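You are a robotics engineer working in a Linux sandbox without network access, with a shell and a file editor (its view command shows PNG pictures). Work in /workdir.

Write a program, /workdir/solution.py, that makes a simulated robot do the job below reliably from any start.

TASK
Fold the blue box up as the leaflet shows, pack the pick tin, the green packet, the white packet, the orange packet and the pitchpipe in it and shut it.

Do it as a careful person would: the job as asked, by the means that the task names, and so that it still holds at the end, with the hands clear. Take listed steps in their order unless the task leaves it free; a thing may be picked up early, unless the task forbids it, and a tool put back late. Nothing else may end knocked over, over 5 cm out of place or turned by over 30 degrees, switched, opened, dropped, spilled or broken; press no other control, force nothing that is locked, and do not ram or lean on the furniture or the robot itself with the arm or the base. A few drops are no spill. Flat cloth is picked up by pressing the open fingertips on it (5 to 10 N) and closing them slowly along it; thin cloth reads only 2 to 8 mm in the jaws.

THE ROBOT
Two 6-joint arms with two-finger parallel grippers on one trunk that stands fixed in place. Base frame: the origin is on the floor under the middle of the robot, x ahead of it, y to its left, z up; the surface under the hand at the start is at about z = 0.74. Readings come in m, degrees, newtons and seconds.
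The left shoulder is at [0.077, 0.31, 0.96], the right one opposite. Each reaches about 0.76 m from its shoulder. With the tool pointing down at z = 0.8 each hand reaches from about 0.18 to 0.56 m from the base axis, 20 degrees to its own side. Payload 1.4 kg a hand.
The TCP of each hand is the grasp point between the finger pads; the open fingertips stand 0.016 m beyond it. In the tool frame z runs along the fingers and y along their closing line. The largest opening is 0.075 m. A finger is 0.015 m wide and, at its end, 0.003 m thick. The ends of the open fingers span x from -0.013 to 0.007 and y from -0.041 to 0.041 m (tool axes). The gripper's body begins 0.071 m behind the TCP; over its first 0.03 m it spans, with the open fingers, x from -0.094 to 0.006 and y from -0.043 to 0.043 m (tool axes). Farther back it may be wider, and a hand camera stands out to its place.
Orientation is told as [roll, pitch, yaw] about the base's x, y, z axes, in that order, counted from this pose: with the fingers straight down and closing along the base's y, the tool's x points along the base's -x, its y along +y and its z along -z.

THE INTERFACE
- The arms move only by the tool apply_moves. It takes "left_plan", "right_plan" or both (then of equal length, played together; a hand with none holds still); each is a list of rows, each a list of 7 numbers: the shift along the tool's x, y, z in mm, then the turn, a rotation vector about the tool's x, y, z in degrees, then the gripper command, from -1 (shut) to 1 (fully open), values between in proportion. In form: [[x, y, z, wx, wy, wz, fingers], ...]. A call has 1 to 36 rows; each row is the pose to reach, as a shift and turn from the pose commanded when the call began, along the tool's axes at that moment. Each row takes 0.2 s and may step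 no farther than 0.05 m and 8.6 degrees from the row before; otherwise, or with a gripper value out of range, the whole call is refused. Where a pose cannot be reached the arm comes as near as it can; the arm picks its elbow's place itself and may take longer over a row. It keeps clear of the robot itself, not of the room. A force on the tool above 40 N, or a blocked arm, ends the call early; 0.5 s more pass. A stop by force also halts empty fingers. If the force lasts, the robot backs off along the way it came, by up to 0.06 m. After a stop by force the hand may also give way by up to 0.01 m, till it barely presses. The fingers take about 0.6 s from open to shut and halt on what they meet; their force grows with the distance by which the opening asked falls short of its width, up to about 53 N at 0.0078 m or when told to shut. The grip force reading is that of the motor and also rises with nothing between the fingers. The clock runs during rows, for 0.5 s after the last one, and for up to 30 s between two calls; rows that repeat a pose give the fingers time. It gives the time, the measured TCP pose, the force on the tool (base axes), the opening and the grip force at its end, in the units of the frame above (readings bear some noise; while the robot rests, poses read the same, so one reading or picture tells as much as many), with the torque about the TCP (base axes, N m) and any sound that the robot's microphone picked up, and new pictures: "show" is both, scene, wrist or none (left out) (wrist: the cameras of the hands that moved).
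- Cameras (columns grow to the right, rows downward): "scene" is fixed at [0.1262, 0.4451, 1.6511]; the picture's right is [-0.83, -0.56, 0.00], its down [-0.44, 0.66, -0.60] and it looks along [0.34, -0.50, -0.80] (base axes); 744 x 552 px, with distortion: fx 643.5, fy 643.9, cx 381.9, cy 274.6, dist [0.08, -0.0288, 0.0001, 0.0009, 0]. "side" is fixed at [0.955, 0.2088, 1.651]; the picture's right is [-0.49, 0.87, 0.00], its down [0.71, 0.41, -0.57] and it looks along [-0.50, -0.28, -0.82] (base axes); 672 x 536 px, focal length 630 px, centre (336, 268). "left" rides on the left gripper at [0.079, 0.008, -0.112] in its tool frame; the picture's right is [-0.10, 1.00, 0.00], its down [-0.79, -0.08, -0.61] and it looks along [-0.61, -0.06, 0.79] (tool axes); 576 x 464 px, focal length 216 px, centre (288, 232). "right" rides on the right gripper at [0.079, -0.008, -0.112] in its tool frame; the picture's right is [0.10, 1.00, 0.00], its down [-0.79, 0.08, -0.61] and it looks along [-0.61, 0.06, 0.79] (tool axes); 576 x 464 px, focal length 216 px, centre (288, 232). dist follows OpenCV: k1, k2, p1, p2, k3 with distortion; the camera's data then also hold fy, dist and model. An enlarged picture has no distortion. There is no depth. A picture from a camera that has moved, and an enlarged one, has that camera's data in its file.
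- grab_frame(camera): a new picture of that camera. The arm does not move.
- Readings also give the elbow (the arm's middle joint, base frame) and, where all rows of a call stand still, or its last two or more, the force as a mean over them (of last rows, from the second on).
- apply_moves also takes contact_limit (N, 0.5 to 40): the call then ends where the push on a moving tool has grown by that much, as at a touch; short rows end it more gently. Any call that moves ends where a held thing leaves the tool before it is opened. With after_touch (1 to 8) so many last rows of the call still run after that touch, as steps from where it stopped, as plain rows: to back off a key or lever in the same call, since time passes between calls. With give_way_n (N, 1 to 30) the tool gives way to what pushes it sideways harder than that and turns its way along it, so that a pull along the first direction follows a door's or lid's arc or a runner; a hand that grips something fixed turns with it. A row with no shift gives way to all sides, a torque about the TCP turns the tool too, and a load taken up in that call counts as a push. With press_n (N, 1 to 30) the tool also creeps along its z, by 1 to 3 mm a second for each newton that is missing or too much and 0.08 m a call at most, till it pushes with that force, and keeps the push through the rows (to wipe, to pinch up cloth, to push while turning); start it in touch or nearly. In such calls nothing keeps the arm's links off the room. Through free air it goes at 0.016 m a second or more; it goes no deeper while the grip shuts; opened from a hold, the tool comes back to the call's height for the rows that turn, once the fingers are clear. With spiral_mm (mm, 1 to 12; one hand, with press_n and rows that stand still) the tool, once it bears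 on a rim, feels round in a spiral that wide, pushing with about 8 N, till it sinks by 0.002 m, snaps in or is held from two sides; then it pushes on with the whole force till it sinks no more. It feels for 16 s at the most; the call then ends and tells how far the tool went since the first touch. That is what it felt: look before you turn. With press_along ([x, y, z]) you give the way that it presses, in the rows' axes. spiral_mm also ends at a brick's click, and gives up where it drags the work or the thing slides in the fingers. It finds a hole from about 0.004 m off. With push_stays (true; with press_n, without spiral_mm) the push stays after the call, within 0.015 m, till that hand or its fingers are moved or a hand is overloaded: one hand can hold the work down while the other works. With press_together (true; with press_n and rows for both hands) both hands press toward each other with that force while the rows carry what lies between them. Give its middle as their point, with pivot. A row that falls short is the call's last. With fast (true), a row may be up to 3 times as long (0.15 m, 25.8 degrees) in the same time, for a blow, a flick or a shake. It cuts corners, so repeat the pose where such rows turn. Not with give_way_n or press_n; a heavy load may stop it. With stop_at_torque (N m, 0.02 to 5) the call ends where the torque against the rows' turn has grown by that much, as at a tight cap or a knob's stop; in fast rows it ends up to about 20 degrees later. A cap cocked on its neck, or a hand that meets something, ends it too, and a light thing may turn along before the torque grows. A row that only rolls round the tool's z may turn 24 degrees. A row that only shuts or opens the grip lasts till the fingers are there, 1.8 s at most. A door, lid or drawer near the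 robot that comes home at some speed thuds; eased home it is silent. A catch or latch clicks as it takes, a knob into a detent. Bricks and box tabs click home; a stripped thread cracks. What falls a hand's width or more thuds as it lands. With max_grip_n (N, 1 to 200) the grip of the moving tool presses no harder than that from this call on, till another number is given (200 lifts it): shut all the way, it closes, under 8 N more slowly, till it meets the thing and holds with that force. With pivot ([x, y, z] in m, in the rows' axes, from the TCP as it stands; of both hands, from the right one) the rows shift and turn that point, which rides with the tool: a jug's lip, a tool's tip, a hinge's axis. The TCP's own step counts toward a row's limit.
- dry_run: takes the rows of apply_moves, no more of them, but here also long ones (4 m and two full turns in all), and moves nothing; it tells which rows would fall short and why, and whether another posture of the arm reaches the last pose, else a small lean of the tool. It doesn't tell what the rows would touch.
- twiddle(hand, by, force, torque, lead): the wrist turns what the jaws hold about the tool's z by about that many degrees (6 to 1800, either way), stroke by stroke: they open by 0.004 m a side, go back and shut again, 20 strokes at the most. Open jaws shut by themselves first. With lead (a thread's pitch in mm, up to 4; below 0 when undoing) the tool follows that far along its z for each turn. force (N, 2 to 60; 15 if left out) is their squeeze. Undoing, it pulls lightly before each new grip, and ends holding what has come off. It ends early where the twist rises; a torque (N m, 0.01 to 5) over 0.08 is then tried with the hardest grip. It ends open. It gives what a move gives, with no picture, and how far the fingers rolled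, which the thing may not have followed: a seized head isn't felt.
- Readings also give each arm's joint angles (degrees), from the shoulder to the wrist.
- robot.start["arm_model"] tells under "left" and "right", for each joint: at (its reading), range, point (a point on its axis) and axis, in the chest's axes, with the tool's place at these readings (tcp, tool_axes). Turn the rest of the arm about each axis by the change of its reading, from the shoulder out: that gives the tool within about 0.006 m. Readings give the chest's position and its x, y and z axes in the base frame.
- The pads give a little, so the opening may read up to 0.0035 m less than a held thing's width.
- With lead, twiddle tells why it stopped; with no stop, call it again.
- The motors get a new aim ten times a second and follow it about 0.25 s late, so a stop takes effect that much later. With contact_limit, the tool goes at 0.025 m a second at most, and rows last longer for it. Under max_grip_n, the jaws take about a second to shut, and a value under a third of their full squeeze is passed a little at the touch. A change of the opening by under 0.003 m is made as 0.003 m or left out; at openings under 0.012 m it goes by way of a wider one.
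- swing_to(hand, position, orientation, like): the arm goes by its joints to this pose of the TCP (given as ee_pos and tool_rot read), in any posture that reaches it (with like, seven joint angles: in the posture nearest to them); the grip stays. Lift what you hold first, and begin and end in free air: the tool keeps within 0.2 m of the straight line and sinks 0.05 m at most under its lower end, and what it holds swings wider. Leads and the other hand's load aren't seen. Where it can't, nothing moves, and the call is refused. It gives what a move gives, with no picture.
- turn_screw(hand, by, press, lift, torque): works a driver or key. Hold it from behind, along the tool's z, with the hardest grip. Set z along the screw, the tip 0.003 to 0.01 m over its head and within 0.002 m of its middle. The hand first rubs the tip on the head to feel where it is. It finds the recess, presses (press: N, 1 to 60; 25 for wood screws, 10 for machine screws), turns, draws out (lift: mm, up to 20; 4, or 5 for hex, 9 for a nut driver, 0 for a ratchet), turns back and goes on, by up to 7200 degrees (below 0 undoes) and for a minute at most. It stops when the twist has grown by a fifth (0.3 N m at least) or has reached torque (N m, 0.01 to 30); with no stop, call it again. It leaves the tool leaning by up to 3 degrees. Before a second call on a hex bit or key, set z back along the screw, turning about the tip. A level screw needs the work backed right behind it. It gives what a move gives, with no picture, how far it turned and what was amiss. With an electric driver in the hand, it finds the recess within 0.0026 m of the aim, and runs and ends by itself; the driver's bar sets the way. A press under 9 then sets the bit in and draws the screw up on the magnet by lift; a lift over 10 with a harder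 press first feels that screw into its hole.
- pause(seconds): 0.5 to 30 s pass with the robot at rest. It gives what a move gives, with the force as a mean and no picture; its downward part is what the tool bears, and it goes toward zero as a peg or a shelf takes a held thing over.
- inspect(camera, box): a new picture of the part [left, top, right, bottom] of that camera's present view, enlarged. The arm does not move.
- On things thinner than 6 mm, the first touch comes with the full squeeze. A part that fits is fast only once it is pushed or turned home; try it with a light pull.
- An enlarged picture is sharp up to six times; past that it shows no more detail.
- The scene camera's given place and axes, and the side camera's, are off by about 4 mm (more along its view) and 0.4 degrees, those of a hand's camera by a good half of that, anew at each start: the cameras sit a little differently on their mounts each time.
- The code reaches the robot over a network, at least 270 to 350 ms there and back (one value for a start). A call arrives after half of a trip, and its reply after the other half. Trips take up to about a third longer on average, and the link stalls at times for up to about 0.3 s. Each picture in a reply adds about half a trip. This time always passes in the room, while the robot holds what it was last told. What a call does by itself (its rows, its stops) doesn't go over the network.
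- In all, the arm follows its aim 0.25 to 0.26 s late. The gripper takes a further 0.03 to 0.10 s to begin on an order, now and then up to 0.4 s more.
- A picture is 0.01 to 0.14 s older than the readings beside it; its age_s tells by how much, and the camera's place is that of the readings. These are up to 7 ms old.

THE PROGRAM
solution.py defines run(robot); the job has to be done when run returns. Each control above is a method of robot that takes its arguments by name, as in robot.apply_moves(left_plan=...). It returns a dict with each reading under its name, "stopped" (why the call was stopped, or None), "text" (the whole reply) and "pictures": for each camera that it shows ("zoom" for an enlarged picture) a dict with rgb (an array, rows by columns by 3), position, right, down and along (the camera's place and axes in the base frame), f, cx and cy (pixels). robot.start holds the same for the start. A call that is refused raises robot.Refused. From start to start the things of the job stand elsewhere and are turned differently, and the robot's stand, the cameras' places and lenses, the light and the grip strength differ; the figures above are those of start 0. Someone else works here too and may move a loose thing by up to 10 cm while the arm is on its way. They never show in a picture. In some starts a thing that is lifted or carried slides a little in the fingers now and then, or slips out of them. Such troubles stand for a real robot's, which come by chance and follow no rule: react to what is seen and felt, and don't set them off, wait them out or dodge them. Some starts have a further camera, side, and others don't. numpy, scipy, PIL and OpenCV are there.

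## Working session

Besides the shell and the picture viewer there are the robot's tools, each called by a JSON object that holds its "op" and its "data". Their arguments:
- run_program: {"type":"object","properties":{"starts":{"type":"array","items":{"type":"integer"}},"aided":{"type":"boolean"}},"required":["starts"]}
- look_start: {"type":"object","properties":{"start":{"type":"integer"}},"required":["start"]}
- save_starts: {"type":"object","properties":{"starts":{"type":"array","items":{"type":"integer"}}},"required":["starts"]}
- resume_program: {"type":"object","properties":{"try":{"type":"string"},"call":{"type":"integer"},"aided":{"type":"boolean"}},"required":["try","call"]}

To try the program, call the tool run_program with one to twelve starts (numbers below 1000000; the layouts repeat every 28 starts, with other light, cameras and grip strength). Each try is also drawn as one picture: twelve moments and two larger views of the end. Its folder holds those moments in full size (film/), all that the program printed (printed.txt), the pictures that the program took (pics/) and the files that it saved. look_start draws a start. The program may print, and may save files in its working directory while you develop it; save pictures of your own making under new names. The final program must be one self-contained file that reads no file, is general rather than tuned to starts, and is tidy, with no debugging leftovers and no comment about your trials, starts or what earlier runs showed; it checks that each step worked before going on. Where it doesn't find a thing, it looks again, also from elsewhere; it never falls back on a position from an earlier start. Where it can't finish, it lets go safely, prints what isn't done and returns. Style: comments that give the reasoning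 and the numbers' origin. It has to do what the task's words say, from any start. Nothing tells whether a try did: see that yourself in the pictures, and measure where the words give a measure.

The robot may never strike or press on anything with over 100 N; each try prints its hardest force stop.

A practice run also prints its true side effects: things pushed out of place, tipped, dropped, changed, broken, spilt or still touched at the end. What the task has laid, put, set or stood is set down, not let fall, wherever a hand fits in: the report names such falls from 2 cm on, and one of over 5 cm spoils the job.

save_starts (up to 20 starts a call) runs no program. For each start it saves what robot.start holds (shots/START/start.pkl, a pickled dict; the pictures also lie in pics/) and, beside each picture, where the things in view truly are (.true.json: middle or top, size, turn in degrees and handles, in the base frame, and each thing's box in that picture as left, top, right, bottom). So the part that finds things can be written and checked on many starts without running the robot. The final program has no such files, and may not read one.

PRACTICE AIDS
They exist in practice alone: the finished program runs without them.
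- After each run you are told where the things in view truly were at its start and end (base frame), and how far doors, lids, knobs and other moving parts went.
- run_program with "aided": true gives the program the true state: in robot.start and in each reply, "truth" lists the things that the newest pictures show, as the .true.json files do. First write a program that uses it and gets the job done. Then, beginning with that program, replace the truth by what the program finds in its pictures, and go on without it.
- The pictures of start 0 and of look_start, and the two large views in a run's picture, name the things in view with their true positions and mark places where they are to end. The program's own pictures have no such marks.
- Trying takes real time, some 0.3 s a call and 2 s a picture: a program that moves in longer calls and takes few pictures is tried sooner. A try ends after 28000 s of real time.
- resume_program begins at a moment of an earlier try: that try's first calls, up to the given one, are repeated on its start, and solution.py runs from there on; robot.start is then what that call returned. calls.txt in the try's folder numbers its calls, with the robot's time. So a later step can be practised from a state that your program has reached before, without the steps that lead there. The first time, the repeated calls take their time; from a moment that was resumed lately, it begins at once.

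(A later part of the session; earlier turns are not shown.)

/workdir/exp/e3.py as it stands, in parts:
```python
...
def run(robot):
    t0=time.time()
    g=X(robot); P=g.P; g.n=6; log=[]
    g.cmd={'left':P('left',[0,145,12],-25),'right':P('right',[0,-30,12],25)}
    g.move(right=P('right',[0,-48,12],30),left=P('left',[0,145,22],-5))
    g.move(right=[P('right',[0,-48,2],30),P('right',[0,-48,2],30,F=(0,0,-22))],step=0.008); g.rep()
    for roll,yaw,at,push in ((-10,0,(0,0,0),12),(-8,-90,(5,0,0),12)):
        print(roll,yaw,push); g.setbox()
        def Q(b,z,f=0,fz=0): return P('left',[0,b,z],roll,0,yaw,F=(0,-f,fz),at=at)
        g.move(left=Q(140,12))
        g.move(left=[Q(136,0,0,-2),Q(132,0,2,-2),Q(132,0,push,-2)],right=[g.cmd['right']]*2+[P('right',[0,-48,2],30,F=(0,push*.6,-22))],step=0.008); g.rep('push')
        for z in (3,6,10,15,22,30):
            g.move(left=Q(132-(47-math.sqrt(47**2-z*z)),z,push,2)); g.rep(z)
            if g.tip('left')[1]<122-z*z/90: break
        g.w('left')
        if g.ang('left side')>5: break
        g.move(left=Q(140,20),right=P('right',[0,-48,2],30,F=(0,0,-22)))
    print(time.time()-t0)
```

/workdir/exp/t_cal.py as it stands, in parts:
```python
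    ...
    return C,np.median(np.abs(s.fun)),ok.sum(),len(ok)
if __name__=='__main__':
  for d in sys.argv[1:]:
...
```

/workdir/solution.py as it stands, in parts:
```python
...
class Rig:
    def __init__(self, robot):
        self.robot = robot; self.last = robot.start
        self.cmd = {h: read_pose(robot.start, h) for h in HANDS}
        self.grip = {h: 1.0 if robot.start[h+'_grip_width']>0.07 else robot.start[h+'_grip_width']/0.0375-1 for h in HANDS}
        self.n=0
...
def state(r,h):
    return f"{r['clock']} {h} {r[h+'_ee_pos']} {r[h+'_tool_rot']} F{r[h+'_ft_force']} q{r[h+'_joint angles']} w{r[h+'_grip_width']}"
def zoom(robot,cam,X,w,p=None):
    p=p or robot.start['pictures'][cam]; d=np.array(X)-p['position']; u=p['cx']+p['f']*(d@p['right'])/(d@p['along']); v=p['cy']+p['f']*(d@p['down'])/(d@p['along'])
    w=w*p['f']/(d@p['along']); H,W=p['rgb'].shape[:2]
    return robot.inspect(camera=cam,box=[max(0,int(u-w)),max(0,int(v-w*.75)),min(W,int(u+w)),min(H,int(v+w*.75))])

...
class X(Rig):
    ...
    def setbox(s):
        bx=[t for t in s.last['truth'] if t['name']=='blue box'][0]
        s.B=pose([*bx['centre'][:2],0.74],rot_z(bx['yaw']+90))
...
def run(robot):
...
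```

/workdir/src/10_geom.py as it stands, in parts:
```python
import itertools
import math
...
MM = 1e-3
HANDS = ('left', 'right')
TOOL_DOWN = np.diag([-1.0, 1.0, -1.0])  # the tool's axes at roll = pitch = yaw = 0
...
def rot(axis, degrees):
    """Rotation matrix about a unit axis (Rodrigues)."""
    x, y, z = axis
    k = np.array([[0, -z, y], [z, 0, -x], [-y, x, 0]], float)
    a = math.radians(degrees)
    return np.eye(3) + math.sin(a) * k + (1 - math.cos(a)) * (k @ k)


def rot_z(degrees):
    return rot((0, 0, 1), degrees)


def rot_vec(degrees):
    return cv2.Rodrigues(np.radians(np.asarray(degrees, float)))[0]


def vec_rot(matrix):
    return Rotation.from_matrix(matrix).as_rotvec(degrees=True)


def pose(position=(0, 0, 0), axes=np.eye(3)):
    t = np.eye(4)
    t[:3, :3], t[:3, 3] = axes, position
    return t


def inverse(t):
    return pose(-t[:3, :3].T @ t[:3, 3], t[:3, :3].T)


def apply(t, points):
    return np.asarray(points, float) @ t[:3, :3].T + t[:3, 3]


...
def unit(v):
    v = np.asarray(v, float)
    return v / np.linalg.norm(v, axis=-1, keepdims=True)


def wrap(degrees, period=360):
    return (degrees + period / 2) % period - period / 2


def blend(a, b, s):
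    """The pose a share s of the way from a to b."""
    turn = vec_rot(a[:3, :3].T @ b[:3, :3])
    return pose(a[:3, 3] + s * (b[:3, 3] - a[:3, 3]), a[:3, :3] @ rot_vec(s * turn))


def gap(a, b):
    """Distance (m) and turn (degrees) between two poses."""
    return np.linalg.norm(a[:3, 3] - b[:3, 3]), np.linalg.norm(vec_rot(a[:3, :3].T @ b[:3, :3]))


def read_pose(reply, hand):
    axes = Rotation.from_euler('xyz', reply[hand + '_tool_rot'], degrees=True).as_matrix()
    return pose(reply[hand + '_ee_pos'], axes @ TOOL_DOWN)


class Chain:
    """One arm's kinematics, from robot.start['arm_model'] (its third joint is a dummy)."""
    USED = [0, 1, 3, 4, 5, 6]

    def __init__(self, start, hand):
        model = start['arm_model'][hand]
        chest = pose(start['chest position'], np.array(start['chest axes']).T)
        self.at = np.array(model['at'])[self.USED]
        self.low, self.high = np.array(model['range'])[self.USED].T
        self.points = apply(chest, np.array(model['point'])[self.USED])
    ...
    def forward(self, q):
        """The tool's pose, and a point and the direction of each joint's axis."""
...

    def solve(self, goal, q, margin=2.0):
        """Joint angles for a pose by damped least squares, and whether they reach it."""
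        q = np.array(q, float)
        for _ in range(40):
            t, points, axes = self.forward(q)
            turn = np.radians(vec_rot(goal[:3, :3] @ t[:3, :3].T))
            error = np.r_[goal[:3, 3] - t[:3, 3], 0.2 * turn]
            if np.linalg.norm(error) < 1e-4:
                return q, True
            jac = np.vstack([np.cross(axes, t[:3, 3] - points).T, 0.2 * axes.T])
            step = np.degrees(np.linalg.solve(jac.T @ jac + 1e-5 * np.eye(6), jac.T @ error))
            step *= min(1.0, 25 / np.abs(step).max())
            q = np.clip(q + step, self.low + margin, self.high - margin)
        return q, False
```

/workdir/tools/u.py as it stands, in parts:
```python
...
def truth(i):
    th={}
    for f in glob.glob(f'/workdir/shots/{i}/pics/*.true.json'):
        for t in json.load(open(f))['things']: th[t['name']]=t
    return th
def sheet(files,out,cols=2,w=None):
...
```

```bash
cd /workdir
cat > src/40_hands.py <<'E'


# --------------------------------------------------------------------------- the hands

TIP = pose([0, 0, 14.5 * MM])  # the fingers' ends, seen from the TCP
OPEN = 75.0
# N m per radian, from how far each joint gave way while a hand pressed on the table.
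STIFFNESS = np.array([260, 350, 200, 48, 15, 11.0])
SIGN = {'left': 1, 'right': -1}
OTHER = {'left': 'right', 'right': 'left'}


class Trouble(Exception):
    """A step did not work."""


@dataclasses.dataclass(frozen=True)
class Tip:
    """Where the fingers' ends are to be, in a frame that lies on the table (mm, degrees, N)."""
    place: tuple
    lean: tuple = (0, 0)  # how far the wrist leans toward the frame's x and y
    yaw: float = 0.0  # at 0 the fingers close along y, and the camera stands out toward -x
    width: float = 0.0
    finger: int = 0  # place is that of the pad on the tool's +y or -y side; 0: midway between them
    push: tuple = (0, 0, 0)  # on the work

    def but(self, **changes):
        return dataclasses.replace(self, **changes)

    def shifted(self, *by):
        return self.but(place=np.add(self.place, by), push=(0, 0, 0))

    def pose(self, frame):
        nod, tilt, _ = rot_z(-self.yaw) @ [*self.lean, 0]
        axes = rot_z(self.yaw) @ rot((1, 0, 0), -tilt) @ rot((0, 1, 0), nod) @ TOOL_DOWN
        middle = self.place - axes[:, 1] * self.finger * self.width / 2
        return frame @ pose(middle * MM, axes)


class Hands:
    """Moves the hands to true poses: it allows for the joints' offsets and for their softness."""

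    def __init__(self, robot):
        self.robot, self.reply = robot, robot.start
        self.chain = {h: Chain(robot.start, h) for h in HANDS}
        self.offset = {h: np.zeros(6) for h in HANDS}
        self.aim = {h: read_pose(robot.start, h) for h in HANDS}
        self.opening = {h: self.width(h) for h in HANDS}

    def width(self, hand):
        return self.reply[hand + '_grip_width'] / MM

    def joints(self, hand):
        """The joint angles as read, made exact from the finer reading of the pose."""
        coarse = np.array(self.reply[hand + '_joint angles'])[Chain.USED]
        return self.chain[hand].solve(read_pose(self.reply, hand), coarse, margin=-2)[0]

    def tip(self, hand):
        return self.chain[hand].forward(self.joints(hand) + self.offset[hand])[0] @ TIP

    def posture(self, hand, tip, frame):
        """The joint readings that give this tip, or None where the arm doesn't reach it."""
        chain = self.chain[hand]
        goal = tip.pose(frame) @ inverse(TIP)
        q, ok = chain.solve(goal, chain.guess(goal), margin=-5)
        if ok and any(tip.push):
            _, points, axes = chain.forward(q)
            arms = np.cross(axes, apply(frame, np.multiply(tip.place, MM)) - points)
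            q = q + np.degrees(arms @ (frame[:3, :3] @ tip.push) / STIFFNESS)
        q = q - self.offset[hand]
        return q if ok and np.all((q > chain.low + 0.5) & (q < chain.high - 0.5)) else None

    def command(self, hand, tip, frame):
        q = self.posture(hand, tip, frame)
        if q is None:
            raise Trouble(f'the {hand} hand does not reach {np.round(tip.pose(frame)[:3, 3], 3)}')
        return self.chain[hand].forward(q)[0]

    def go(self, frame, ways, step=30.0, turn=8.0, dwell=0.0, **options):
        """Lead the hands in step through their lists of tips, by at most `step` mm a row."""
        rows = {h: [] for h in ways}
        last = {h: (self.aim[h], self.opening[h]) for h in ways}
        for k in range(max(map(len, ways.values()))):
            tips = {h: way[min(k, len(way) - 1)] for h, way in ways.items()}
            goal = {h: (self.command(h, tip, frame), tip.width) for h, tip in tips.items()}
            count = 1
            for h in ways:
                shift, angle = gap(last[h][0] @ TIP, goal[h][0] @ TIP)
                # The jaws close by some 25 mm in a row's time; 15 leaves them a reserve.
                count = max(count, shift / MM / step, angle / turn,
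                            abs(max(goal[h][1], 0) - max(last[h][1], 0)) / min(step, 15))
            for share in np.arange(1, math.ceil(count) + 1) / math.ceil(count):
                for h in ways:
                    (a, wide_a), (b, wide_b) = last[h], goal[h]
                    rows[h].append((blend(a, b, share), wide_a + share * (wide_b - wide_a)))
            last = goal
        self.play({h: r + [r[-1]] * round(dwell / 0.2) for h, r in rows.items()}, **options)

    def grip(self, hand, width, force=200, dwell=0.4):
        self.play({hand: [(self.aim[hand], width)] * (1 + round(dwell / 0.2))}, max_grip_n=force)

    def play(self, rows, **options):
        for first in range(0, len(next(iter(rows.values()))), 36):
            plans = {}
            for h in rows:
                steps = [(inverse(self.aim[h]) @ t, w) for t, w in rows[h][first:first + 36]]
                plans[h + '_plan'] = [[*(t[:3, 3] / MM).tolist(), *vec_rot(t[:3, :3]).tolist(),
                                       float(np.clip(2 * w / OPEN - 1, -1, 1))] for t, w in steps]
                self.aim[h], self.opening[h] = rows[h][first:first + 36][-1]
            self.reply = self.robot.apply_moves(**plans, **options)
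            if self.reply['stopped'] or 'fell short' in self.reply['text']:
                self.aim = {h: read_pose(self.reply, h) for h in HANDS}
                raise Trouble(self.reply['stopped'] or 'an arm fell short')
E
python3 - <<'P'
s=open('/workdir/src/10_geom.py').read()
s=s.replace("import itertools","import dataclasses\nimport itertools")
s=s.replace("    def solve(self, goal, q, margin=2.0):",'''    def guess(self, goal):
        """A posture near the one for this pose: the arm turned toward it, the wrist rolled."""
        toward = goal[:3, 3] - 0.2 * goal[:3, 2] - self.points[0]
        swing = math.degrees(math.atan2(toward[1], toward[0]))
        yaw = math.degrees(math.atan2(-goal[0, 1], goal[1, 1]))
        return np.array([swing, 35, 110, 25, 90, np.clip(wrap(swing - yaw), -110, 110)])

    def solve(self, goal, q, margin=2.0):''')
open('/workdir/src/10_geom.py','w').write(s)
P
grep -h -o "[^\"]\{0,60\}short[^\"]\{0,200\}" runs/016_start0/*.txt | head -3; cat > exp/dev.py <<'E'


# ---- dev only
np.set_printoptions(suppress=True,linewidth=200)
OFF0={'left':np.array([0.96,-0.59,1.37,-2.32,1.68,0.79]),'right':np.array([0.73,-0.56,1.09,-2.01,1.43,-0.5])}
import pickle,time,os
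ABBR={'left side':'ls','right side':'rs','left front ear':'lfe','right front ear':'rfe','left back ear':'lbe','right back ear':'rbe','front wall':'front','wall top':'top','inner wall':'inner','back wall':'back','lid':'lid','left lid wing':'lw','right lid wing':'rw'}
class Counted:
    """counts calls, as calls.txt does"""
    def __init__(s,robot,n=0): s.r=robot; s.n=n; s.start=dict(robot.start); s.Refused=robot.Refused
    def __getattr__(s,k):
        f=getattr(s.r,k)
        def g(**kw):
            r=f(**kw); s.n+=1; s.last=r
            for l in r['text'].split('\n'):
                if 'short' in l or 'sound' in l or 'heard' in l: print('   !',l[:200])
            return r
        return g
class Dev:
    def __init__(s,robot,n=0,start=0):
        st=pickle.load(open(f'/workdir/shots/{start}/start.pkl','rb')); s.st=st
        s.robot=Counted(robot,n); s.robot.start.setdefault('arm_model',st['arm_model'])
        s.hands=Hands(s.robot); s.hands.offset=OFF0; s.seen={}; s.setbox()
        if n:
            f=f'/workdir/exp/state/{n}.pkl'
            if os.path.exists(f): s.hands.aim,s.hands.opening,s.seen,s.box=pickle.load(open(f,'rb'))
            else: print('no state')
    def truth(s): return {t['name']:t for t in s.hands.reply.get('truth',[])}
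    def setbox(s):
        bx=s.truth().get('blue box')
        if bx: s.box=pose([*bx['centre'][:2],0.74],rot_z(bx['yaw']+90))
    def rep(s,tag=''):
        if getattr(s.robot.r,'fake',0): return s.robot.r.report(tag)
        r=s.hands.reply; tr=s.truth(); bx=tr.get('blue box',{}); ch=''
        for k,t in tr.items():
            if 'now' in t:
                k=ABBR.get(k[9:],k[9:])
                if abs(t['now']-s.seen.get(k,0))>=1.5: ch+=f" {k}:{t['now']:.0f}"; s.seen[k]=t['now']
        o=''
        for h in HANDS:
            p=(inverse(s.box)@s.hands.tip(h))[:3,3]*1000
            if p[2]<120: o+=f" {h[0]}({p[0]:.0f},{p[1]:.0f},{p[2]:.0f})w{s.hands.width(h):.0f}F{tuple(int(round(x)) for x in s.box[:3,:3].T@r[h+'_ft_force'])}".replace(', ',',')
        c=apply(inverse(s.box),bx['centre'])*1000 if bx else [0,0,0]
        dy=wrap(bx.get('yaw',0)+90-math.degrees(math.atan2(s.box[1,0],s.box[0,0])))
        print(s.robot.n,tag,o,(f"box({c[0]:.0f},{c[1]:.0f},{c[2]:.0f}){dy:.0f}/{bx.get('tilt')}" if max(abs(c[0]),abs(c[1]),abs(dy),c[2]-2)>1.5 else ''),ch)
        pickle.dump((s.hands.aim,s.hands.opening,s.seen,s.box),open(f'state{s.robot.n}.pkl','wb'))
    def go(s,tag=None,step=30,turn=8,dwell=0,**ways):
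        ways={h:(w if isinstance(w,list) else [w]) for h,w in ways.items()}
        try: s.hands.go(s.box,ways,step,turn,dwell)
        except Trouble as e:
            print('TROUBLE',tag,e)
            if not getattr(s.robot.r,'fake',0): s.rep(tag); raise
        if tag is not None: s.rep(tag)
    def z(s,cam,p,w):
        if getattr(s.robot.r,'fake',0): return
        pic=s.st['pictures'][cam]; d=apply(s.box,np.array(p)*MM)-pic['position']; z=d@pic['along']
        u=pic['cx']+pic['f']*(d@pic['right'])/z; v=pic['cy']+pic['f']*(d@pic['down'])/z; w=w*MM*pic['f']/z; H,W=pic['rgb'].shape[:2]
        s.robot.inspect(camera=cam,box=[max(0,int(u-w)),max(0,int(v-w*.75)),min(W,int(u+w)),min(H,int(v+w*.75))])
    def w(s,h,box=(60,20,516,360)):
        if not getattr(s.robot.r,'fake',0): s.robot.inspect(camera=h,box=list(box))
E
mkdir -p exp/state; cat > tools/fake.py <<'E'
"""kinematic stand-in for the robot: reach and clearance of the planned moves"""
import sys,pickle,numpy as np
sys.path.insert(0,'/workdir')
from scipy.spatial import cKDTree
import solution as S
from solution import *
def hand_points(w):
    P=[]
    for d,t in ((0,2.5),(8,3.7),(15,4.7),(22,6),(30,7),(40,11),(50,15),(60,20),(70,24),(85,24)):
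        for x in np.linspace(max(-95,-6-.93*d),6,2+int(d/10)):
            for s in(1,-1):
                for y in(w/2,w/2+t): P.append((x,s*y,-d))
    for d in(85,100,115):
        for x in np.linspace(-95,6,7):
            for y in np.linspace(-45,45,7): P.append((x,y,-d))
    for d in range(115,200,15):
        for a in np.arange(0,6.28,.52): P.append((-45+30*np.cos(a),30*np.sin(a),-d))
    for x in range(-10,80,15):
        for y in(-10,10): P.append((x,y,-145))
    for x in(62,82,102):
        for y in(-24,0,24):
            for d in(118,140,160): P.append((x,y,-d))
    return np.array(P)*MM
SPH=unit(np.array([(x,y,z) for x in(-1,0,1) for y in(-1,0,1) for z in(-1,0,1) if (x,y,z)!=(0,0,0)],float))
def body(ch,q,w):
    T,p,ax=ch.forward(q); P=[apply(T@TIP,hand_points(w))]
    for c in [p[4],p[3]]+[p[3]+(p[2]-p[3])*k for k in(.2,.4,.6,.8,1)]: P.append(c+SPH*0.036)
    return np.vstack(P)
def boxdist(P,lo,hi):
    return np.linalg.norm(np.maximum(np.maximum(np.array(lo)-P,P-np.array(hi)),0),axis=1).min()*1000
class Fake:
    fake=1
    class Refused(Exception): pass
    def __init__(s,start=0,box=None,off=(0,0)):
        s.st=pickle.load(open(f'/workdir/shots/{start}/start.pkl','rb')); s.ch={h:Chain(s.st,h) for h in HANDS}
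        s.T={h:read_pose(s.st,h) for h in HANDS}; s.q={h:np.array(s.st[h+'_joint angles'])[Chain.USED] for h in HANDS}; s.w={h:75 for h in HANDS}
        s.box=box or (0.43,-0.06,5); s.off=off; s.t=0; s.reset(); s.start=s.reply(); s.verbose=True; s.log=[]
    def reset(s): s.m={k:999 for k in('hands','beam','brush','wall','joint','low')}
    def reply(s):
        r=dict(s.st); r.update(stopped=None,text='',clock=s.t,truth=[{'name':'blue box','centre':[*s.box[:2],0.741],'yaw':s.box[2]-90}])
        for h in HANDS:
            r[h+'_ee_pos']=s.T[h][:3,3]; r[h+'_tool_rot']=Rotation.from_matrix(s.T[h][:3,:3]@TOOL_DOWN).as_euler('xyz',degrees=True)
            q=np.zeros(7); q[Chain.USED]=s.q[h]; r[h+'_joint angles']=q; r[h+'_grip_width']=max(s.w[h],0)*MM
        return r
    def check(s):
        B={h:body(s.ch[h],s.q[h]+OFF0[h],s.w[h]) for h in HANDS}; A=np.vstack(list(B.values())); ox,oy=s.off
        new=dict(hands=cKDTree(B['left']).query(B['right'])[0].min()*1000,
          beam=min(boxdist(b[:-26*4],(-.1,-.4,.86),(.11,.4,.90)) for b in B.values()),
          brush=min(boxdist(A,(.385+ox,.243+oy,.85),(.425+ox,.53+oy,.93)),boxdist(A,(.3+ox,.29+oy,0),(1,1,.85))),
          wall=(A[:,1].min()+.45-oy)*1000, low=(min(b[120:,2].min() for b in B.values())-.74)*1000,
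          joint=min(min((s.q[h]-s.ch[h].low).min(),(s.ch[h].high-s.q[h]).min()) for h in HANDS))
        for k,v in new.items(): s.m[k]=min(s.m[k],v)
    def apply_moves(s,**kw):
        T0=dict(s.T); n=len(kw.get('left_plan') or kw['right_plan'])
        for k in range(n):
            ch=False
            for h in HANDS:
                if h+'_plan' in kw:
                    r=kw[h+'_plan'][k]; T=T0[h]@pose(np.array(r[:3])*MM,rot_vec(r[3:6])); g=gap(T,s.T[h])
                    assert g[0]<0.05 and g[1]<8.6,g
                    s.T[h]=T; s.w[h]=(r[6]+1)*37.5; s.q[h],ok=s.ch[h].solve(T,s.q[h],0)
                    if not ok: s.m['joint']=-1
                    ch|=g[0]>1e-5 or g[1]>1e-3
            if ch: s.check()
        s.t+=n*.2+.9
        return s.reply()
    def pause(s,seconds): s.t+=seconds; return s.reply()
    def report(s,tag):
        lim=dict(hands=35,beam=35,brush=25,wall=25,joint=5,low=25)
        bad=' '.join(f'{k}:{v:.0f}' for k,v in s.m.items() if v<lim[k])
        if s.verbose and bad: print(f'  {s.t:.0f}s',tag,bad)
        s.log.append((tag,dict(s.m))); s.reset()
if __name__=='__main__':
    import os; os.chdir('/tmp')
    for box,off in eval(sys.argv[1]):
        print(box,off); f=Fake(0,box,off); S.run(f); print('  time',round(f.t))
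E
cat > last.sh <<'E'
#!/bin/bash
cd /workdir; d=$(ls -d runs/*|tail -1); echo $d; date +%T
for f in $d/state*.pkl; do [ -f $f ] && cp $f exp/state/$(basename $f|sed s/state//); done
[ -n "$1" ] && cut -c1-200 $d/printed.txt | tail -$1
python3 - $d <<'P'
import sys; sys.path.insert(0,'/workdir/tools')
from u import *
f=sorted(glob.glob(sys.argv[1]+'/pics/*zoom.png'))[1:][-9:]
if f: sheet(f,'/workdir/v/a.jpg',2 if len(f) in(2,4) else min(len(f),3),520); print(len(f),'pics')
P
E
grep -rn "fell short\|fall short" runs/01[6-8]*/printed.txt | cut -c1-160 | head -3
```

```text
runs/017_start0/printed.txt:1:-45 0 0 [True, True, True, "left hand would fall short: row 1 (row 1: the arm would meet the robot's body; short by 0.088 m and 1.
runs/017_start0/printed.txt:2:-60 0 0 [True, True, True, "ld fall short: row 1 (row 1: the arm would meet the robot's body; short by 0.096 m and 13.0 degrees; n
runs/017_start0/printed.txt:3:-30 0 0 [True, True, True, "ld fall short: row 1 (row 1: the arm would meet the robot's body; short by 0.074 m and 10.0 degrees; n
```

```bash
cd /workdir; ls; cat b.sh last.sh
```

```text
__pycache__
b.sh
exp
last.sh
pics
runs
shots
solution.py
src
start0
tools
v
#!/bin/bash
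cd /workdir; cat "$@" > solution.py; python3 -m py_compile solution.py
#!/bin/bash
cd /workdir; d=$(ls -d runs/*|tail -1); echo $d; date +%T
for f in $d/state*.pkl; do [ -f $f ] && cp $f exp/state/$(basename $f|sed s/state//); done
[ -n "$1" ] && cut -c1-200 $d/printed.txt | tail -$1
python3 - $d <<'P'
import sys; sys.path.insert(0,'/workdir/tools')
from u import *
f=sorted(glob.glob(sys.argv[1]+'/pics/*zoom.png'))[1:][-9:]
if f: sheet(f,'/workdir/v/a.jpg',2 if len(f) in(2,4) else min(len(f),3),520); print(len(f),'pics')
P
```

```bash
cd /workdir; cat src/10_geom.py; cat src/40_hands.py; cat exp/dev.py
```

```text
import dataclasses
import itertools
import math

import cv2
import numpy as np
from scipy.optimize import least_squares
from scipy.spatial.transform import Rotation

MM = 1e-3
HANDS = ('left', 'right')
TOOL_DOWN = np.diag([-1.0, 1.0, -1.0])  # the tool's axes at roll = pitch = yaw = 0


# --------------------------------------------------------------------------- geometry

def rot(axis, degrees):
    """Rotation matrix about a unit axis (Rodrigues)."""
    x, y, z = axis
    k = np.array([[0, -z, y], [z, 0, -x], [-y, x, 0]], float)
    a = math.radians(degrees)
    return np.eye(3) + math.sin(a) * k + (1 - math.cos(a)) * (k @ k)


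def rot_z(degrees):
    return rot((0, 0, 1), degrees)


def rot_vec(degrees):
    return cv2.Rodrigues(np.radians(np.asarray(degrees, float)))[0]


def vec_rot(matrix):
    return Rotation.from_matrix(matrix).as_rotvec(degrees=True)


def pose(position=(0, 0, 0), axes=np.eye(3)):
    t = np.eye(4)
    t[:3, :3], t[:3, 3] = axes, position
    return t


def inverse(t):
    return pose(-t[:3, :3].T @ t[:3, 3], t[:3, :3].T)


def apply(t, points):
    return np.asarray(points, float) @ t[:3, :3].T + t[:3, 3]


def turn_about(point, axis, degrees):
    r = rot(axis, degrees)
    return pose(point - r @ point, r)


def unit(v):
    v = np.asarray(v, float)
    return v / np.linalg.norm(v, axis=-1, keepdims=True)


def wrap(degrees, period=360):
    return (degrees + period / 2) % period - period / 2


def blend(a, b, s):
    """The pose a share s of the way from a to b."""
    turn = vec_rot(a[:3, :3].T @ b[:3, :3])
    return pose(a[:3, 3] + s * (b[:3, 3] - a[:3, 3]), a[:3, :3] @ rot_vec(s * turn))


def gap(a, b):
    """Distance (m) and turn (degrees) between two poses."""
    return np.linalg.norm(a[:3, 3] - b[:3, 3]), np.linalg.norm(vec_rot(a[:3, :3].T @ b[:3, :3]))


def read_pose(reply, hand):
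    axes = Rotation.from_euler('xyz', reply[hand + '_tool_rot'], degrees=True).as_matrix()
    return pose(reply[hand + '_ee_pos'], axes @ TOOL_DOWN)


class Chain:
    """One arm's kinematics, from robot.start['arm_model'] (its third joint is a dummy)."""
    USED = [0, 1, 3, 4, 5, 6]

    def __init__(self, start, hand):
        model = start['arm_model'][hand]
        chest = pose(start['chest position'], np.array(start['chest axes']).T)
        self.at = np.array(model['at'])[self.USED]
        self.low, self.high = np.array(model['range'])[self.USED].T
        self.points = apply(chest, np.array(model['point'])[self.USED])
        self.axes = unit(np.array(model['axis'])[self.USED] @ chest[:3, :3].T)
        axes = Rotation.from_matrix(np.array(model['tool_axes']).T).as_matrix()
        self.tool = chest @ pose(model['tcp'], axes)

    def forward(self, q):
        """The tool's pose, and a point and the direction of each joint's axis."""
        t, points, axes = np.eye(4), [], []
        for point, axis, angle in zip(self.points, self.axes, q - self.at):
            points.append(apply(t, point))
            axes.append(t[:3, :3] @ axis)
            t = t @ turn_about(point, axis, angle)
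        return t @ self.tool, np.array(points), np.array(axes)

    def guess(self, goal):
        """A posture near the one for this pose: the arm turned toward it, the wrist rolled."""
        toward = goal[:3, 3] - 0.2 * goal[:3, 2] - self.points[0]
        swing = math.degrees(math.atan2(toward[1], toward[0]))
        yaw = math.degrees(math.atan2(-goal[0, 1], goal[1, 1]))
        return np.array([swing, 35, 110, 25, 90, np.clip(wrap(swing - yaw), -110, 110)])

    def solve(self, goal, q, margin=2.0):
        """Joint angles for a pose by damped least squares, and whether they reach it."""
        q = np.array(q, float)
        for _ in range(40):
            t, points, axes = self.forward(q)
            turn = np.radians(vec_rot(goal[:3, :3] @ t[:3, :3].T))
            error = np.r_[goal[:3, 3] - t[:3, 3], 0.2 * turn]
            if np.linalg.norm(error) < 1e-4:
                return q, True
            jac = np.vstack([np.cross(axes, t[:3, 3] - points).T, 0.2 * axes.T])
            step = np.degrees(np.linalg.solve(jac.T @ jac + 1e-5 * np.eye(6), jac.T @ error))
            step *= min(1.0, 25 / np.abs(step).max())
            q = np.clip(q + step, self.low + margin, self.high - margin)
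        return q, False


# --------------------------------------------------------------------------- the hands

TIP = pose([0, 0, 14.5 * MM])  # the fingers' ends, seen from the TCP
OPEN = 75.0
# N m per radian, from how far each joint gave way while a hand pressed on the table.
STIFFNESS = np.array([260, 350, 200, 48, 15, 11.0])
SIGN = {'left': 1, 'right': -1}
OTHER = {'left': 'right', 'right': 'left'}


class Trouble(Exception):
    """A step did not work."""


@dataclasses.dataclass(frozen=True)
class Tip:
    """Where the fingers' ends are to be, in a frame that lies on the table (mm, degrees, N)."""
    place: tuple
    lean: tuple = (0, 0)  # how far the wrist leans toward the frame's x and y
    yaw: float = 0.0  # at 0 the fingers close along y, and the camera stands out toward -x
    width: float = 0.0
    finger: int = 0  # place is that of the pad on the tool's +y or -y side; 0: midway between them
    push: tuple = (0, 0, 0)  # on the work

    def but(self, **changes):
        return dataclasses.replace(self, **changes)

    def shifted(self, *by):
        return self.but(place=np.add(self.place, by), push=(0, 0, 0))

    def pose(self, frame):
        nod, tilt, _ = rot_z(-self.yaw) @ [*self.lean, 0]
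        axes = rot_z(self.yaw) @ rot((1, 0, 0), -tilt) @ rot((0, 1, 0), nod) @ TOOL_DOWN
        middle = self.place - axes[:, 1] * self.finger * self.width / 2
        return frame @ pose(middle * MM, axes)


class Hands:
    """Moves the hands to true poses: it allows for the joints' offsets and for their softness."""

    def __init__(self, robot):
        self.robot, self.reply = robot, robot.start
        self.chain = {h: Chain(robot.start, h) for h in HANDS}
        self.offset = {h: np.zeros(6) for h in HANDS}
        self.aim = {h: read_pose(robot.start, h) for h in HANDS}
        self.opening = {h: self.width(h) for h in HANDS}

    def width(self, hand):
        return self.reply[hand + '_grip_width'] / MM

    def joints(self, hand):
        """The joint angles as read, made exact from the finer reading of the pose."""
        coarse = np.array(self.reply[hand + '_joint angles'])[Chain.USED]
        return self.chain[hand].solve(read_pose(self.reply, hand), coarse, margin=-2)[0]

    def tip(self, hand):
        return self.chain[hand].forward(self.joints(hand) + self.offset[hand])[0] @ TIP

    def posture(self, hand, tip, frame):
        """The joint readings that give this tip, or None where the arm doesn't reach it."""
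        chain = self.chain[hand]
        goal = tip.pose(frame) @ inverse(TIP)
        q, ok = chain.solve(goal, chain.guess(goal), margin=-5)
        if ok and any(tip.push):
            _, points, axes = chain.forward(q)
            arms = np.cross(axes, apply(frame, np.multiply(tip.place, MM)) - points)
            q = q + np.degrees(arms @ (frame[:3, :3] @ tip.push) / STIFFNESS)
        q = q - self.offset[hand]
        return q if ok and np.all((q > chain.low + 0.5) & (q < chain.high - 0.5)) else None

    def command(self, hand, tip, frame):
        q = self.posture(hand, tip, frame)
        if q is None:
            raise Trouble(f'the {hand} hand does not reach {np.round(tip.pose(frame)[:3, 3], 3)}')
        return self.chain[hand].forward(q)[0]

    def go(self, frame, ways, step=30.0, turn=8.0, dwell=0.0, **options):
        """Lead the hands in step through their lists of tips, by at most `step` mm a row."""
        rows = {h: [] for h in ways}
        last = {h: (self.aim[h], self.opening[h]) for h in ways}
        for k in range(max(map(len, ways.values()))):
            tips = {h: way[min(k, len(way) - 1)] for h, way in ways.items()}
            goal = {h: (self.command(h, tip, frame), tip.width) for h, tip in tips.items()}
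            count = 1
            for h in ways:
                shift, angle = gap(last[h][0] @ TIP, goal[h][0] @ TIP)
                # The jaws close by some 25 mm in a row's time; 15 leaves them a reserve.
                count = max(count, shift / MM / step, angle / turn,
                            abs(max(goal[h][1], 0) - max(last[h][1], 0)) / min(step, 15))
            for share in np.arange(1, math.ceil(count) + 1) / math.ceil(count):
                for h in ways:
                    (a, wide_a), (b, wide_b) = last[h], goal[h]
                    rows[h].append((blend(a, b, share), wide_a + share * (wide_b - wide_a)))
            last = goal
        self.play({h: r + [r[-1]] * round(dwell / 0.2) for h, r in rows.items()}, **options)

    def grip(self, hand, width, force=200, dwell=0.4):
        self.play({hand: [(self.aim[hand], width)] * (1 + round(dwell / 0.2))}, max_grip_n=force)

    def play(self, rows, **options):
        for first in range(0, len(next(iter(rows.values()))), 36):
            plans = {}
            for h in rows:
                steps = [(inverse(self.aim[h]) @ t, w) for t, w in rows[h][first:first + 36]]
                plans[h + '_plan'] = [[*(t[:3, 3] / MM).tolist(), *vec_rot(t[:3, :3]).tolist(),
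                                       float(np.clip(2 * w / OPEN - 1, -1, 1))] for t, w in steps]
                self.aim[h], self.opening[h] = rows[h][first:first + 36][-1]
            self.reply = self.robot.apply_moves(**plans, **options)
            if self.reply['stopped'] or 'fell short' in self.reply['text']:
                self.aim = {h: read_pose(self.reply, h) for h in HANDS}
                raise Trouble(self.reply['stopped'] or 'an arm fell short')


# ---- dev only
np.set_printoptions(suppress=True,linewidth=200)
OFF0={'left':np.array([0.96,-0.59,1.37,-2.32,1.68,0.79]),'right':np.array([0.73,-0.56,1.09,-2.01,1.43,-0.5])}
import pickle,time,os
ABBR={'left side':'ls','right side':'rs','left front ear':'lfe','right front ear':'rfe','left back ear':'lbe','right back ear':'rbe','front wall':'front','wall top':'top','inner wall':'inner','back wall':'back','lid':'lid','left lid wing':'lw','right lid wing':'rw'}
class Counted:
    """counts calls, as calls.txt does"""
    def __init__(s,robot,n=0): s.r=robot; s.n=n; s.start=dict(robot.start); s.Refused=robot.Refused
    def __getattr__(s,k):
        f=getattr(s.r,k)
        def g(**kw):
            r=f(**kw); s.n+=1; s.last=r
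            for l in r['text'].split('\n'):
                if 'short' in l or 'sound' in l or 'heard' in l: print('   !',l[:200])
            return r
        return g
class Dev:
    def __init__(s,robot,n=0,start=0):
        st=pickle.load(open(f'/workdir/shots/{start}/start.pkl','rb')); s.st=st
        s.robot=Counted(robot,n); s.robot.start.setdefault('arm_model',st['arm_model'])
        s.hands=Hands(s.robot); s.hands.offset=OFF0; s.seen={}; s.setbox()
        if n:
            f=f'/workdir/exp/state/{n}.pkl'
            if os.path.exists(f): s.hands.aim,s.hands.opening,s.seen,s.box=pickle.load(open(f,'rb'))
            else: print('no state')
    def truth(s): return {t['name']:t for t in s.hands.reply.get('truth',[])}
    def setbox(s):
        bx=s.truth().get('blue box')
        if bx: s.box=pose([*bx['centre'][:2],0.74],rot_z(bx['yaw']+90))
    def rep(s,tag=''):
        if getattr(s.robot.r,'fake',0): return s.robot.r.report(tag)
        r=s.hands.reply; tr=s.truth(); bx=tr.get('blue box',{}); ch=''
        for k,t in tr.items():
            if 'now' in t:
                k=ABBR.get(k[9:],k[9:])
                if abs(t['now']-s.seen.get(k,0))>=1.5: ch+=f" {k}:{t['now']:.0f}"; s.seen[k]=t['now']
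        o=''
        for h in HANDS:
            p=(inverse(s.box)@s.hands.tip(h))[:3,3]*1000
            if p[2]<120: o+=f" {h[0]}({p[0]:.0f},{p[1]:.0f},{p[2]:.0f})w{s.hands.width(h):.0f}F{tuple(int(round(x)) for x in s.box[:3,:3].T@r[h+'_ft_force'])}".replace(', ',',')
        c=apply(inverse(s.box),bx['centre'])*1000 if bx else [0,0,0]
        dy=wrap(bx.get('yaw',0)+90-math.degrees(math.atan2(s.box[1,0],s.box[0,0])))
        print(s.robot.n,tag,o,(f"box({c[0]:.0f},{c[1]:.0f},{c[2]:.0f}){dy:.0f}/{bx.get('tilt')}" if max(abs(c[0]),abs(c[1]),abs(dy),c[2]-2)>1.5 else ''),ch)
        pickle.dump((s.hands.aim,s.hands.opening,s.seen,s.box),open(f'state{s.robot.n}.pkl','wb'))
    def go(s,tag=None,step=30,turn=8,dwell=0,**ways):
        ways={h:(w if isinstance(w,list) else [w]) for h,w in ways.items()}
        try: s.hands.go(s.box,ways,step,turn,dwell)
        except Trouble as e:
            print('TROUBLE',tag,e)
            if not getattr(s.robot.r,'fake',0): s.rep(tag); raise
        if tag is not None: s.rep(tag)
    def z(s,cam,p,w):
        if getattr(s.robot.r,'fake',0): return
        pic=s.st['pictures'][cam]; d=apply(s.box,np.array(p)*MM)-pic['position']; z=d@pic['along']
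        u=pic['cx']+pic['f']*(d@pic['right'])/z; v=pic['cy']+pic['f']*(d@pic['down'])/z; w=w*MM*pic['f']/z; H,W=pic['rgb'].shape[:2]
        s.robot.inspect(camera=cam,box=[max(0,int(u-w)),max(0,int(v-w*.75)),min(W,int(u+w)),min(H,int(v+w*.75))])
    def w(s,h,box=(60,20,516,360)):
        if not getattr(s.robot.r,'fake',0): s.robot.inspect(camera=h,box=list(box))
```

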